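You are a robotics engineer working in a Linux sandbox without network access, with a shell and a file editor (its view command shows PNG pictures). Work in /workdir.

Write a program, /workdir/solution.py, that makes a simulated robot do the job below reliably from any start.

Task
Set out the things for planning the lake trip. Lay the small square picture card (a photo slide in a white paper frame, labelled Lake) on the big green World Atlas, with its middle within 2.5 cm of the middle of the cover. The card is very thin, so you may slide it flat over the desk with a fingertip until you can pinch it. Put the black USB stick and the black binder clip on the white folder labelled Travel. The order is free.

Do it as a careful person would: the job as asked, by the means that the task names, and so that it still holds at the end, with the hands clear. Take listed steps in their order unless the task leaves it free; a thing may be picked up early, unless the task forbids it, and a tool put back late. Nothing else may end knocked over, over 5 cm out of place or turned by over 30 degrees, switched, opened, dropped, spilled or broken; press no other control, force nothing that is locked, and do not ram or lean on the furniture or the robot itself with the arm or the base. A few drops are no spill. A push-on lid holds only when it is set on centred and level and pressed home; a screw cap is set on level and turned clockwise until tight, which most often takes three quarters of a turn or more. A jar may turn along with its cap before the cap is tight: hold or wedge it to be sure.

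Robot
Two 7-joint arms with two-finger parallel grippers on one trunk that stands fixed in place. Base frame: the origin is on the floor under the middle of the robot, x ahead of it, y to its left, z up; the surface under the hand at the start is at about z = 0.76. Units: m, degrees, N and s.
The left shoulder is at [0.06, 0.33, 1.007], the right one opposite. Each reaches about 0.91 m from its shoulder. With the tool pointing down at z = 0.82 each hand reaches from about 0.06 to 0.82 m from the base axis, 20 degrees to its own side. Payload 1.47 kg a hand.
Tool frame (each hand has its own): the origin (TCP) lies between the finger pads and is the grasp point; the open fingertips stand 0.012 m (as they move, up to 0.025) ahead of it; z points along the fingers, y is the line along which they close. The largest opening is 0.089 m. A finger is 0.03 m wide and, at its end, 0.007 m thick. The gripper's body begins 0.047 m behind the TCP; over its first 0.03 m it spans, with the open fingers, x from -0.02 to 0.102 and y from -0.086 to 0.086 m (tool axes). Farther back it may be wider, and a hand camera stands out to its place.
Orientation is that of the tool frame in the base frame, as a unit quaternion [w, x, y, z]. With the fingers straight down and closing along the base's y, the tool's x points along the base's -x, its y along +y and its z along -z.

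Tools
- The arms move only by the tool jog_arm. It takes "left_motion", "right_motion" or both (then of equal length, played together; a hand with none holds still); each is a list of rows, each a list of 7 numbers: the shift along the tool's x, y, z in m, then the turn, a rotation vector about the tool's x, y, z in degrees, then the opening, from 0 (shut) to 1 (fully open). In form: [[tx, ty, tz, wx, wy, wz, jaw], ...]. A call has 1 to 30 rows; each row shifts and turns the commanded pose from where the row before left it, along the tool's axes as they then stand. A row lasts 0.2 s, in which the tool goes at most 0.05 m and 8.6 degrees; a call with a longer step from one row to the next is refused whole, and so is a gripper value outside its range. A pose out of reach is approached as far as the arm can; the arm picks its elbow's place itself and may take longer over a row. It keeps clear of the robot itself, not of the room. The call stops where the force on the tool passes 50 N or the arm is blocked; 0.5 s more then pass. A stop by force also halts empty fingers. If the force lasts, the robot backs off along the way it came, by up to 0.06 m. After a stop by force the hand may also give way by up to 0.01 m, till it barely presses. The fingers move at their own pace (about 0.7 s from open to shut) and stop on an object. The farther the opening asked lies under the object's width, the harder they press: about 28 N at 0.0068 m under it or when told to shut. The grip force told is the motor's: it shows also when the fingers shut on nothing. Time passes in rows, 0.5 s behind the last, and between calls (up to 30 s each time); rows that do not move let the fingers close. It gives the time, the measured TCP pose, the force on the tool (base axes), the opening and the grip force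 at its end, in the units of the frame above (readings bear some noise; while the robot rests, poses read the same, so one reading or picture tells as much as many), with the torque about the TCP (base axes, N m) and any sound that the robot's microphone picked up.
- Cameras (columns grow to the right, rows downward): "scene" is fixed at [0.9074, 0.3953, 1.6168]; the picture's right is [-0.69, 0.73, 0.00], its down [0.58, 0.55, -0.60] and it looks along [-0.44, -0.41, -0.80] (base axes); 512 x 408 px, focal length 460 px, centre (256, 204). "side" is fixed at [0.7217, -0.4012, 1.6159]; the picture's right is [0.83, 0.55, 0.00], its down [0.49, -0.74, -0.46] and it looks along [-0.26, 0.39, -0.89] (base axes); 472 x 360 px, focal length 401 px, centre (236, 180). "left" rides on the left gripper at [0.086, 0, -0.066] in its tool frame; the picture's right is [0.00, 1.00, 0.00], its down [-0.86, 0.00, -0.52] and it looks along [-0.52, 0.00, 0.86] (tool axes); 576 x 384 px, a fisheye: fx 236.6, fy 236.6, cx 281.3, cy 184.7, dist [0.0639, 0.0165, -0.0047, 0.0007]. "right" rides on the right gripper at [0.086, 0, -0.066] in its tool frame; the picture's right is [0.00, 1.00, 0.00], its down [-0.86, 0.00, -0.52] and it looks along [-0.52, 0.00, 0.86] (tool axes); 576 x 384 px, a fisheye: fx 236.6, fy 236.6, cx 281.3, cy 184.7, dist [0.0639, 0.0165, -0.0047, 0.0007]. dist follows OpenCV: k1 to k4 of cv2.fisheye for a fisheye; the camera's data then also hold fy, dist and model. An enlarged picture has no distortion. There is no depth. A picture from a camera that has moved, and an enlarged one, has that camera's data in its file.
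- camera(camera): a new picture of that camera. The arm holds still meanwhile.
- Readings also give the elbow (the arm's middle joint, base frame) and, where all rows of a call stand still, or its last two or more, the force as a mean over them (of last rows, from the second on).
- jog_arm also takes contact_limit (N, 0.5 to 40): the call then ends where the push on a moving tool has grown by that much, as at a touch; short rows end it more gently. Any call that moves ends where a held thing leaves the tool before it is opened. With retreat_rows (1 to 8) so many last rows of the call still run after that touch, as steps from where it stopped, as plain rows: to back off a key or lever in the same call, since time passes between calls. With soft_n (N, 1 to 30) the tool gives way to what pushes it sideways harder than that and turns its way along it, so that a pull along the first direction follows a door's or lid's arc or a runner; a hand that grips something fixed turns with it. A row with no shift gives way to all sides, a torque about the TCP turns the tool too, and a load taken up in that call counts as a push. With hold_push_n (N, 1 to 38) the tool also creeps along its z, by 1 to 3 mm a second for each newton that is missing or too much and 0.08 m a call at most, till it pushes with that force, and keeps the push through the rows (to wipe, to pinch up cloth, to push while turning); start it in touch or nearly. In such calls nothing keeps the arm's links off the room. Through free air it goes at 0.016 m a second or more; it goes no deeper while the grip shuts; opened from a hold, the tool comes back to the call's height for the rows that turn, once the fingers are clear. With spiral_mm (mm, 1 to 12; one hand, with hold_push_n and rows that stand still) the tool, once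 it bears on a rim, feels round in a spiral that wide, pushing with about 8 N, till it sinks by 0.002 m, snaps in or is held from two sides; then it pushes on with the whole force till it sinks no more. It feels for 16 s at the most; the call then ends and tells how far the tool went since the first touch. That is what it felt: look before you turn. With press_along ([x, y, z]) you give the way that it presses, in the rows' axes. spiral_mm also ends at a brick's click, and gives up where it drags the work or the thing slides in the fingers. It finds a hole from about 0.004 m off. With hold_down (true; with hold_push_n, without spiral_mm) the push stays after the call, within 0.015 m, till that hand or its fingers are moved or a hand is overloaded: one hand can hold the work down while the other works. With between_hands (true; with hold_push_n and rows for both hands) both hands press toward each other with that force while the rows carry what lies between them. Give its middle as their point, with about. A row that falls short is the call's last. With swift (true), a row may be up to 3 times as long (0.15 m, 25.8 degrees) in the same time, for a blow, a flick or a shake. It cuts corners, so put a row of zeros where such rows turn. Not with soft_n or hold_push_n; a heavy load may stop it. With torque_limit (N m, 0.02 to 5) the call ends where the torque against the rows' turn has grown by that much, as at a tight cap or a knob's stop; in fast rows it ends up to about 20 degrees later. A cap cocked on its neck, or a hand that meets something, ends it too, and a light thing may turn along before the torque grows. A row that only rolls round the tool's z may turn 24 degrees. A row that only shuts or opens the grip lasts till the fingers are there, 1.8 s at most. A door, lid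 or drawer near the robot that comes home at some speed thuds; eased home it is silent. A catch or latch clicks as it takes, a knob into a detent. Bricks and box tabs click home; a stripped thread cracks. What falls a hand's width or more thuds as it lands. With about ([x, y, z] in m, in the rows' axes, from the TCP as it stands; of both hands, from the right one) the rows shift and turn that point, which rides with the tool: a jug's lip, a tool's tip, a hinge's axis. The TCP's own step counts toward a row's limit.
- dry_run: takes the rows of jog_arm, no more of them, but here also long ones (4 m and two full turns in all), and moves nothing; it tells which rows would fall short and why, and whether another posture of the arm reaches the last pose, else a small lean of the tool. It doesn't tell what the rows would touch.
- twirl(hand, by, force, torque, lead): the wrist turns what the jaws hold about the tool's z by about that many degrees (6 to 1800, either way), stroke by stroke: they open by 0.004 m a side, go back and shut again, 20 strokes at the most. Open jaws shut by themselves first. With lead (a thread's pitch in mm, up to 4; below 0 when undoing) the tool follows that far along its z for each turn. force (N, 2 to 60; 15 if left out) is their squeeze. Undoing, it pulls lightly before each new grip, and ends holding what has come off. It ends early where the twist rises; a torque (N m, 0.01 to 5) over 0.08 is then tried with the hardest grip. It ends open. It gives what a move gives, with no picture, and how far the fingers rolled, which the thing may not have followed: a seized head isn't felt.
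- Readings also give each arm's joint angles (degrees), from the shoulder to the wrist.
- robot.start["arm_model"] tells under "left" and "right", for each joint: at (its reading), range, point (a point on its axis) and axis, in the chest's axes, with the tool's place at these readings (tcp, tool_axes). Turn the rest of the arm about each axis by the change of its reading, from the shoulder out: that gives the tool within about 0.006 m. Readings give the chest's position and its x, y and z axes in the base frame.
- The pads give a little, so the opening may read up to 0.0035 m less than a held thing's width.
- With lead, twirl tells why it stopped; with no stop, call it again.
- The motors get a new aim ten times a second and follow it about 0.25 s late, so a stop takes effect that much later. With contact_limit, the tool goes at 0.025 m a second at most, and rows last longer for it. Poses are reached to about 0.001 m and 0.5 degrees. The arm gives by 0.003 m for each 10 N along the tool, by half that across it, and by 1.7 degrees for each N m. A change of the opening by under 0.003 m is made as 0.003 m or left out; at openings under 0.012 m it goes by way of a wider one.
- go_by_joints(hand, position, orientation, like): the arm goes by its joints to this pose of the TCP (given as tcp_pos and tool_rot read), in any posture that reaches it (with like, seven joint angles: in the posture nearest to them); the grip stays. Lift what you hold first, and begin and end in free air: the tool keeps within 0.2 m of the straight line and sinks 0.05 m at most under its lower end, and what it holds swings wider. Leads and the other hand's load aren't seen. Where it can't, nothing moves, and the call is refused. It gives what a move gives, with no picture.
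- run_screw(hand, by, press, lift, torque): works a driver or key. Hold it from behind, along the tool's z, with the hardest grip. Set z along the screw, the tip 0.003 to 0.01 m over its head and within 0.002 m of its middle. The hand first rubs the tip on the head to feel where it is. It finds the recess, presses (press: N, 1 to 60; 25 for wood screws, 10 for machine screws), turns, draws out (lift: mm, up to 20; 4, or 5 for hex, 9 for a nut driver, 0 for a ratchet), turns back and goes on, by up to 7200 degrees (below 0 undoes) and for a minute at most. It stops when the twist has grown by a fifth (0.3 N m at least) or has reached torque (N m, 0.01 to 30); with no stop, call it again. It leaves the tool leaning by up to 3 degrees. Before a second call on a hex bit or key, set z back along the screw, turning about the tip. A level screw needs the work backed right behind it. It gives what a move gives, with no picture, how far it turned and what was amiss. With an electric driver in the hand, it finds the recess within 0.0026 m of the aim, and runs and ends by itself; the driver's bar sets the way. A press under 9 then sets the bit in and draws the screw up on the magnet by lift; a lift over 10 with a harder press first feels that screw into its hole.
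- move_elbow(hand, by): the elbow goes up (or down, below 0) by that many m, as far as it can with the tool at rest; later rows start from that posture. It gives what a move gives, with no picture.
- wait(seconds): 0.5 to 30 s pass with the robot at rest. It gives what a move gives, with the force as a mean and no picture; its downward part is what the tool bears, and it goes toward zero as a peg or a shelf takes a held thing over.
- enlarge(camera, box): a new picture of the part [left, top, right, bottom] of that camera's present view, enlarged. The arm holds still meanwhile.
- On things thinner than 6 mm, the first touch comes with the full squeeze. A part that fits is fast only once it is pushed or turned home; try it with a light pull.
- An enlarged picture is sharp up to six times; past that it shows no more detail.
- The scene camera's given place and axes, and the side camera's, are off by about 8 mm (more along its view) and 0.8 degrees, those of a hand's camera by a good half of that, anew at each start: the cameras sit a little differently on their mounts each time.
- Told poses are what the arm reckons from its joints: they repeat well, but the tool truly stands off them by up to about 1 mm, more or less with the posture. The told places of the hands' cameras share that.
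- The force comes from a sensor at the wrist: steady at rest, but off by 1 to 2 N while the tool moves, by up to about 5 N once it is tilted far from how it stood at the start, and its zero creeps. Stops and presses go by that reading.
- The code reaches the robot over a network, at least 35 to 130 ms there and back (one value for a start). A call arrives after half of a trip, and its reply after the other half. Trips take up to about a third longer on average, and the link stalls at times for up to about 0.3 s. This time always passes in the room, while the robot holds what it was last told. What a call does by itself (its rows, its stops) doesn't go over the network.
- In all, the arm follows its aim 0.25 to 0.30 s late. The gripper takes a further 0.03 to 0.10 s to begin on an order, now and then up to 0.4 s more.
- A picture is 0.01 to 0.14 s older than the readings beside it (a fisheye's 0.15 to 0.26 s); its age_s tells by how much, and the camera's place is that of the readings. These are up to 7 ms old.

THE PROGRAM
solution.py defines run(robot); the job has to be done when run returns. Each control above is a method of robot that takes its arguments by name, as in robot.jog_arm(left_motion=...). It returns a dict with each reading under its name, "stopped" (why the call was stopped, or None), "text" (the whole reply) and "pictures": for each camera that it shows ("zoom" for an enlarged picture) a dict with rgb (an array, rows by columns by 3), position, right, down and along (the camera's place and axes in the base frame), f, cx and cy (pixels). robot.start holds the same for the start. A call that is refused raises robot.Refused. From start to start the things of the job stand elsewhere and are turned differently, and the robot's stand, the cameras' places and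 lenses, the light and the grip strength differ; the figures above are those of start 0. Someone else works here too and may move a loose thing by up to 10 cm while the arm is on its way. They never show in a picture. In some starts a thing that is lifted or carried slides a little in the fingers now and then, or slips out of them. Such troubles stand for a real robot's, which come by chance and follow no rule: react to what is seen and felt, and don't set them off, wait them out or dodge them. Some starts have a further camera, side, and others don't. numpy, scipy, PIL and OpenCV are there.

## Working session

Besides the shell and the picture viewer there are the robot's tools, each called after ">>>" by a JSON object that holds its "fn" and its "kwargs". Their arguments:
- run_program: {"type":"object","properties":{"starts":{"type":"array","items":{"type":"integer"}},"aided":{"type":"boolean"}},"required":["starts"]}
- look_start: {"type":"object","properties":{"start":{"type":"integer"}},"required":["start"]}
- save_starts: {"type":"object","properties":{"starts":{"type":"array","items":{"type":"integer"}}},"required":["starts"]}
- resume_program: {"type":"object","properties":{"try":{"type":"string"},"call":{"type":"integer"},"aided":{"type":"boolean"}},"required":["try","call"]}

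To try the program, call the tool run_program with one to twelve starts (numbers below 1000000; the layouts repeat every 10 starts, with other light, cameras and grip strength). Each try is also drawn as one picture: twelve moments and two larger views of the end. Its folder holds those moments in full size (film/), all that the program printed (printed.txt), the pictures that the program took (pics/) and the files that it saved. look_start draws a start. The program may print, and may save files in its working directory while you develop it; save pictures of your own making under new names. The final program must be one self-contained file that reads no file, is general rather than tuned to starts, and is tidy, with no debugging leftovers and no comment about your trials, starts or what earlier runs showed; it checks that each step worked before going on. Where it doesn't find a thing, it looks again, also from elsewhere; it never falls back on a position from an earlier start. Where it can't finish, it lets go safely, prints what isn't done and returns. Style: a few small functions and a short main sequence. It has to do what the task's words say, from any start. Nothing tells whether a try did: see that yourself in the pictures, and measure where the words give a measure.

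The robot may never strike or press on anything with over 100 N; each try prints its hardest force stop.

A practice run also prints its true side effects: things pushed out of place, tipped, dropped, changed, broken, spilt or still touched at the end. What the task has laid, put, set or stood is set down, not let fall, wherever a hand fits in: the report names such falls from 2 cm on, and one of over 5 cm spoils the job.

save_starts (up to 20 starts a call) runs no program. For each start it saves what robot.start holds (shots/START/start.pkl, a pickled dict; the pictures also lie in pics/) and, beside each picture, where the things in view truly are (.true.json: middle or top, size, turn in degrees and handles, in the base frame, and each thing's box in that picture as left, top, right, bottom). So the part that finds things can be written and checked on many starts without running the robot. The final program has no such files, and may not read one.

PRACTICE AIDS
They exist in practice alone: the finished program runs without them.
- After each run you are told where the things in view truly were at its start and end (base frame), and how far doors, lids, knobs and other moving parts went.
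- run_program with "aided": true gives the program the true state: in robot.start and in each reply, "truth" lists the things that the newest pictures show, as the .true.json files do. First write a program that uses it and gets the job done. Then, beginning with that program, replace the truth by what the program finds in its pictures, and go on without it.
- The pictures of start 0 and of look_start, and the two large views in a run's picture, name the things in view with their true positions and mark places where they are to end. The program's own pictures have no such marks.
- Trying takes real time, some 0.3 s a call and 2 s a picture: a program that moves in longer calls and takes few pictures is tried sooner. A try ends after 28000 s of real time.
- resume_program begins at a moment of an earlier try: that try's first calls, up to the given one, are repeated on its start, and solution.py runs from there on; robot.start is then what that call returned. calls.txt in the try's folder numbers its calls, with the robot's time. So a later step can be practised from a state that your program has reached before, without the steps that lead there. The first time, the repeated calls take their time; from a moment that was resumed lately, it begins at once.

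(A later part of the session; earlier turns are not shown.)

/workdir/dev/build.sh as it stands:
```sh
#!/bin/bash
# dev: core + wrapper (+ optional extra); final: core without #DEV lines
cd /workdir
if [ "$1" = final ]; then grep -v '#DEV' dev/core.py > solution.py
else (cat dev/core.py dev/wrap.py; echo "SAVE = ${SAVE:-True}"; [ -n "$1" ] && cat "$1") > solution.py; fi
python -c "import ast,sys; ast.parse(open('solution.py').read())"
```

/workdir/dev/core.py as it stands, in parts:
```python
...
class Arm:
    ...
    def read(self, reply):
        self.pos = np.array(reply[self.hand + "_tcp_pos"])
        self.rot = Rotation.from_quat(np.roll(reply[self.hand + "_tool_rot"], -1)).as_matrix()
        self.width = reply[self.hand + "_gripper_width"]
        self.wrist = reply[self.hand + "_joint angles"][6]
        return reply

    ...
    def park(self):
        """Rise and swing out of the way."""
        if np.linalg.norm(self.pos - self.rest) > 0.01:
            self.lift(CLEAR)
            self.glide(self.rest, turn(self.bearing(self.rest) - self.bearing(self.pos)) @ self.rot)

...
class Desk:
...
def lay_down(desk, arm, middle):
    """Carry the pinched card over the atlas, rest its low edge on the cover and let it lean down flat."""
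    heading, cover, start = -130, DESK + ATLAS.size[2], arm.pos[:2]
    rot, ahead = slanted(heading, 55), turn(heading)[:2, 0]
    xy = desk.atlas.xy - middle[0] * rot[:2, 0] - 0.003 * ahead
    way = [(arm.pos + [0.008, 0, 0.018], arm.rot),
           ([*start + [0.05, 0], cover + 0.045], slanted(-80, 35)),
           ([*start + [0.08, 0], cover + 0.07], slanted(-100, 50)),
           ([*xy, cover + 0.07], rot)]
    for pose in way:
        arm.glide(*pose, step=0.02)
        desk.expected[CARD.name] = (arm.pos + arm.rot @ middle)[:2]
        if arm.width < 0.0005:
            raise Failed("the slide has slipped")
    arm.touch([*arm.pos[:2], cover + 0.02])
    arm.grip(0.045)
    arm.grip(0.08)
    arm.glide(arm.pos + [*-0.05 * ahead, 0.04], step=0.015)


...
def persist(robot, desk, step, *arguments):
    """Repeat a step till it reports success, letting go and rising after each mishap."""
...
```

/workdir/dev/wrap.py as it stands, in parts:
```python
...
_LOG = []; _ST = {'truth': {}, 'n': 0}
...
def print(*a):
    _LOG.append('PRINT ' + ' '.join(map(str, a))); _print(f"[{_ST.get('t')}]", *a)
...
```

```bash
cd /workdir; cat > dev/x4.py <<'E'

_glide = Arm.glide
def _where(arm, tag):
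    r = arm.robot.camera(camera="left")
    t = [t for t in r["truth"] if t["name"] == "photo slide"]
    if t: _LOG.append(f"CARD {tag} t={_ST['t']} in tool {np.round(1000 * arm.rot.T @ (np.array(t[0]['centre']) - arm.pos), 1)} z={t[0]['centre'][2]} w={arm.width} f={_ST['last']['left_finger_force']}")
def _logged(self, *a, **k):
    inside = _tb.extract_stack()[-2].name == "lay_down" and self.opening == 0
    if inside and _ST.setdefault("leg", 0) % 4 == 0: _where(self, "pinched")
    r = _glide(self, *a, **k)
    if inside:
        _ST["leg"] += 1; self.read(self.robot.wait(seconds=0.5)); _where(self, f"leg{_ST['leg']}")
        if _ST["leg"] % 4 == 0:
            self.read(self.robot.wait(seconds=5)); _where(self, "waited")
    return r
Arm.glide = _logged
def _run(robot):
    desk = Desk(robot)
    persist(robot, desk, get_ready)
    print(persist(robot, desk, advance_to_atlas))
    desk.left.park(); desk.right.park()
E
dev/build.sh dev/x4.py
```

```text
(no output)
```

>>> {"fn": "run_program", "kwargs": {"starts": [463,39,35], "aided": true}}

```text
start 463: the program ran to its end; ended at 206 s after 127 calls; force stops 0; side effects: none; picture: runs/022_start463/film.png
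truly, at the start (base frame, m): photo slide middle [0.48, 0.011, 0.761], turned -13.0 degrees; book middle [0.47, -0.22, 0.777], turned -90.0 degrees; usb stick middle [0.668, -0.306, 0.764], turned 67.0 degrees; file folder middle [0.7, 0.202, 0.798], turned 58.0 degrees; binder clip middle [0.672, -0.205, 0.768], turned -32.0 degrees; letter middle [0.56, -0.545, 0.787], its own corners [[0.423, -0.468, 0.79], [0.451, -0.655, 0.77], [0.697, -0.622, 0.789], [0.668, -0.435, 0.766]], 100% lying open; stapled manual middle [0.575, -0.51, 0.763], turned -82.0 degrees; stapled report middle [0.65, 0.22, 0.773], turned -70.0 degrees; file folder middle [0.62, 0.25, 0.764], turned -30.0 degrees; file folder middle [0.66, 0.226, 0.781], turned 14.0 degrees; monitor middle [0.85, -0.315, 0.975], turned -88.0 degrees; stapled report middle [0.69, 0.22, 0.79], turned -30.0 degrees; lid middle [0.69, -0.13, 0.799], turned -90.0 degrees; balm jar middle [0.69, -0.13, 0.781], turned -90.0 degrees; lid middle [0.725, -0.07, 0.844], turned -90.0 degrees; keyboard middle [0.595, -0.625, 0.778], turned -52.0 degrees
truly, at the end (base frame, m): photo slide middle [0.477, -0.222, 0.796], turned -75.0 degrees; book middle [0.47, -0.22, 0.777], turned -90.0 degrees; usb stick middle [0.668, -0.306, 0.764], turned 67.0 degrees; file folder middle [0.7, 0.202, 0.798], turned 58.0 degrees; binder clip middle [0.672, -0.205, 0.768], turned -32.0 degrees; letter middle [0.56, -0.545, 0.787], its own corners [[0.423, -0.468, 0.79], [0.451, -0.655, 0.77], [0.697, -0.622, 0.789], [0.668, -0.435, 0.766]], 100% lying open; stapled manual middle [0.575, -0.51, 0.763], turned -82.0 degrees; keyboard middle [0.595, -0.625, 0.778], turned -52.0 degrees; file folder middle [0.62, 0.25, 0.764],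 turned -30.0 degrees; file folder middle [0.66, 0.226, 0.781], turned 14.0 degrees; stapled report middle [0.65, 0.22, 0.773], turned -70.0 degrees; keyboard enter key middle [0.635, -0.672, 0.786], slid to -0.0 (shut 0.0, open 0.003); stapled report middle [0.69, 0.22, 0.79], turned -30.0 degrees; monitor middle [0.85, -0.315, 0.975], turned -88.0 degrees
truly, parts that move: computer eject key slides from 0 (shut) to 3 (open) mm: -0 at the start, -0 to -0 on the way, -0 at the end; computer backup key slides from 0 (shut) to 3 (open) mm: -0 at the start, -0 to -0 on the way, -0 at the end; computer power key slides from 0 (shut) to 3 (open) mm: -0 at the start, -0 to -0 on the way, -0 at the end; disc tray slides from 0 (shut) to 140 (open) mm: 0 at the start, 0 to 0 on the way, 0 at the end; keyboard enter key slides from 0 (shut) to 3 (open) mm: -0 at the start, -0 to -0 on the way, -0 at the end; keyboard tray slides from 0 (shut) to 280 (open) mm: 0 at the start, 0 to 0 on the way, 0 at the end
[105.0] Trying again: the Lake slide is no longer under the hand
[202.8] True

start 39: the program ran to its end; ended at 184 s after 104 calls; force stops 0; side effects: none; picture: runs/022_start39/film.png
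truly, at the start (base frame, m): photo slide middle [0.553, -0.021, 0.761], turned -95.0 degrees; book middle [0.47, -0.22, 0.777], turned -90.0 degrees; usb stick middle [0.714, -0.338, 0.764], turned -78.0 degrees; file folder middle [0.7, 0.202, 0.798], turned 58.0 degrees; binder clip middle [0.67, -0.22, 0.768], turned -70.0 degrees; monitor middle [0.85, -0.315, 0.975], turned -88.0 degrees; stapled manual middle [0.575, -0.51, 0.763], turned -82.0 degrees; letter middle [0.56, -0.545, 0.787], its own corners [[0.423, -0.468, 0.79], [0.451, -0.655, 0.77], [0.697, -0.622, 0.789], [0.668, -0.435, 0.766]], 100% lying open; lid middle [0.69, -0.13, 0.799], turned -90.0 degrees; balm jar middle [0.69, -0.13, 0.781], turned -90.0 degrees; lid middle [0.725, -0.07, 0.844], turned -90.0 degrees; stapled report middle [0.65, 0.22, 0.773], turned -70.0 degrees; file folder middle [0.66, 0.226, 0.781], turned 14.0 degrees; file folder middle [0.62, 0.25, 0.764], turned -30.0 degrees; stapled report middle [0.69, 0.22, 0.79], turned -30.0 degrees; monitor power key middle [0.811, -0.542, 0.863], slid to -0.0 (shut 0.0, open 0.003)
truly, at the end (base frame, m): photo slide middle [0.462, -0.219, 0.796], turned -140.0 degrees; book middle [0.47, -0.22, 0.777], turned -90.0 degrees; usb stick middle [0.714, -0.338, 0.764], turned -78.0 degrees; file folder middle [0.7, 0.202, 0.798], turned 58.0 degrees; binder clip middle [0.67, -0.22, 0.768], turned -70.0 degrees; letter middle [0.56, -0.545, 0.787], its own corners [[0.423, -0.468, 0.79], [0.451, -0.655, 0.77], [0.697, -0.622, 0.789], [0.668, -0.435, 0.766]], 100% lying open; stapled manual middle [0.575, -0.51, 0.763], turned -82.0 degrees; keyboard middle [0.595, -0.625, 0.778], turned -52.0 degrees; file folder middle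 [0.62, 0.25, 0.764], turned -30.0 degrees; file folder middle [0.66, 0.226, 0.781], turned 14.0 degrees; stapled report middle [0.65, 0.22, 0.773], turned -70.0 degrees; keyboard enter key middle [0.635, -0.672, 0.786], slid to -0.0 (shut 0.0, open 0.003); stapled report middle [0.69, 0.22, 0.79], turned -30.0 degrees; monitor middle [0.85, -0.315, 0.975], turned -88.0 degrees
truly, parts that move: monitor power key slides from 0 (shut) to 3 (open) mm: -0 at the start, -0 to -0 on the way, -0 at the end; computer eject key slides from 0 (shut) to 3 (open) mm: -0 at the start, -0 to -0 on the way, -0 at the end; computer backup key slides from 0 (shut) to 3 (open) mm: -0 at the start, -0 to -0 on the way, -0 at the end; computer power key slides from 0 (shut) to 3 (open) mm: -0 at the start, -0 to -0 on the way, -0 at the end; disc tray slides from 0 (shut) to 140 (open) mm: 0 at the start, 0 to 0 on the way, 0 at the end; keyboard enter key slides from 0 (shut) to 3 (open) mm: -0 at the start, -0 to -0 on the way, -0 at the end; keyboard tray slides from 0 (shut) to 280 (open) mm: 0 at the start, 0 to 0 on the way, 0 at the end
[181.3] True

start 35: the program ran to its end; ended at 158 s after 98 calls; force stops 0; side effects: none; picture: runs/022_start35/film.png
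truly, at the start (base frame, m): photo slide middle [0.455, 0.007, 0.761], turned 42.0 degrees; book middle [0.42, -0.22, 0.777], turned -90.0 degrees; usb stick middle [0.63, -0.354, 0.764], turned 107.0 degrees; file folder middle [0.65, 0.202, 0.798], turned 58.0 degrees; binder clip middle [0.62, -0.22, 0.768], turned -70.0 degrees; letter middle [0.51, -0.545, 0.787], its own corners [[0.373, -0.468, 0.79], [0.401, -0.655, 0.77], [0.647, -0.622, 0.789], [0.618, -0.435, 0.766]], 100% lying open; stapled manual middle [0.525, -0.51, 0.763], turned -82.0 degrees; monitor middle [0.8, -0.315, 0.975], turned -88.0 degrees; lid middle [0.675, -0.07, 0.844], turned -90.0 degrees; stapled report middle [0.6, 0.22, 0.773], turned -70.0 degrees; keyboard middle [0.545, -0.625, 0.778], turned -52.0 degrees; file folder middle [0.61, 0.226, 0.781], turned 14.0 degrees; stapled report middle [0.64, 0.22, 0.79], turned -30.0 degrees; file folder middle [0.57, 0.25, 0.764], turned -30.0 degrees; lid middle [0.64, -0.13, 0.799], turned -90.0 degrees; balm jar middle [0.64, -0.13, 0.781], turned -90.0 degrees
truly, at the end (base frame, m): photo slide middle [0.423, -0.218, 0.796], turned -18.0 degrees; book middle [0.42, -0.22, 0.777], turned -90.0 degrees; usb stick middle [0.63, -0.354, 0.764], turned 107.0 degrees; file folder middle [0.65, 0.202, 0.798], turned 58.0 degrees; binder clip middle [0.62, -0.22, 0.768], turned -70.0 degrees; computer eject key middle [0.637, 0.58, 1.003], slid to -0.0 (shut 0.0, open 0.003); letter middle [0.51, -0.545, 0.787], its own corners [[0.373, -0.468, 0.79], [0.401, -0.655, 0.77], [0.647, -0.622, 0.789], [0.618, -0.435, 0.766]], 100% lying open; computer backup key middle [0.637, 0.595, 0.95], slid to -0.0 (shut 0.0, open 0.003); stapled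 manual middle [0.525, -0.51, 0.763], turned -82.0 degrees; keyboard middle [0.545, -0.625, 0.778], turned -52.0 degrees; computer power key middle [0.637, 0.67, 0.95], slid to -0.0 (shut 0.0, open 0.003); file folder middle [0.57, 0.25, 0.764], turned -30.0 degrees; disc tray middle [0.695, 0.63, 1.031], slid to 0.0 (shut 0.0, open 0.14); file folder middle [0.61, 0.226, 0.781], turned 14.0 degrees; stapled report middle [0.6, 0.22, 0.773], turned -70.0 degrees; stapled report middle [0.64, 0.22, 0.79], turned -30.0 degrees
truly, parts that move: computer eject key slides from 0 (shut) to 3 (open) mm: -0 at the start, -0 to -0 on the way, -0 at the end; computer backup key slides from 0 (shut) to 3 (open) mm: -0 at the start, -0 to -0 on the way, -0 at the end; computer power key slides from 0 (shut) to 3 (open) mm: -0 at the start, -0 to -0 on the way, -0 at the end; disc tray slides from 0 (shut) to 140 (open) mm: 0 at the start, 0 to 0 on the way, 0 at the end; keyboard enter key slides from 0 (shut) to 3 (open) mm: -0 at the start, -0 to -0 on the way, -0 at the end; keyboard print key slides from 0 (shut) to 3 (open) mm: -0 at the start, -0 to -0 on the way, -0 at the end; keyboard tray slides from 0 (shut) to 280 (open) mm: 0 at the start, 0 to 0 on the way, 0 at the end
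[153.0] True
```

```bash
cd /workdir; grep -E "CARD|PRINT" runs/022_*/log.txt | cut -c6-140
```

```text
022_start35/log.txt:CARD pinched t=117.4 in tool [-31.4   0.3  19.8] z=0.766 w=0.0012 f=22.6
022_start35/log.txt:CARD leg1 t=119.3 in tool [-31.1   0.7  19.9] z=0.783 w=0.0012 f=22.7
022_start35/log.txt:CARD leg2 t=122.0 in tool [-30.9   0.7  19.9] z=0.828 w=0.0012 f=22.8
022_start35/log.txt:CARD leg3 t=124.5 in tool [-31.2   0.5  20. ] z=0.849 w=0.0012 f=23.0
022_start35/log.txt:CARD leg4 t=128.4 in tool [-31.5   0.5  21.1] z=0.847 w=0.0012 f=22.7
022_start35/log.txt:CARD waited t=134.0 in tool [-31.5   0.5  21.1] z=0.847 w=0.0012 f=22.6
022_start35/log.txt:PRINT True
022_start39/log.txt:CARD pinched t=146.6 in tool [-27.7   0.2  18.8] z=0.766 w=0.0013 f=17.5
022_start39/log.txt:CARD leg1 t=148.8 in tool [-27.6  -0.4  19.3] z=0.784 w=0.0013 f=17.4
022_start39/log.txt:CARD leg2 t=151.7 in tool [-27.6   0.   19.2] z=0.829 w=0.0013 f=17.5
022_start39/log.txt:CARD leg3 t=154.6 in tool [-27.6  -0.2  18.5] z=0.851 w=0.0013 f=17.9
022_start39/log.txt:CARD leg4 t=158.9 in tool [-27.6   0.2  18.7] z=0.849 w=0.0013 f=17.5
022_start39/log.txt:CARD waited t=164.8 in tool [-27.6   0.2  18.7] z=0.849 w=0.0013 f=17.9
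022_start39/log.txt:PRINT True
022_start463/log.txt:PRINT Trying again: the Lake slide is no longer under the hand
022_start463/log.txt:CARD pinched t=170.7 in tool [-29.2  -0.2  19.3] z=0.766 w=0.0015 f=23.9
022_start463/log.txt:CARD leg1 t=172.7 in tool [-28.7   0.5  18.9] z=0.783 w=0.0012 f=23.5
022_start463/log.txt:CARD leg2 t=175.2 in tool [-28.4   0.3  19.1] z=0.829 w=0.0012 f=23.1
022_start463/log.txt:CARD leg3 t=177.8 in tool [-29.2  -0.2  19.2] z=0.85 w=0.0012 f=23.7
022_start463/log.txt:CARD leg4 t=181.7 in tool [-29.1   0.1  20.1] z=0.849 w=0.0012 f=23.7
022_start463/log.txt:CARD waited t=187.3 in tool [-29.1  -0.1  20.1] z=0.849 w=0.0012 f=23.7
022_start463/log.txt:PRINT True
```

```bash
cd /workdir; grep -c "cover + 0.07" dev/core.py; sed -i 's/cover + 0.07\]/cover + 0.06]/' dev/core.py; dev/build.sh final; diff dev/final_020.py solution.py; md5sum solution.py
```

```text
2
644,645c644,645
<            ([*start + [0.08, 0], cover + 0.07], slanted(-100, 50)),
<            ([*xy, cover + 0.07], rot)]
---
>            ([*start + [0.08, 0], cover + 0.06], slanted(-100, 50)),
>            ([*xy, cover + 0.06], rot)]
82bceb5925ed2faf925250ce06e216b5  solution.py
```

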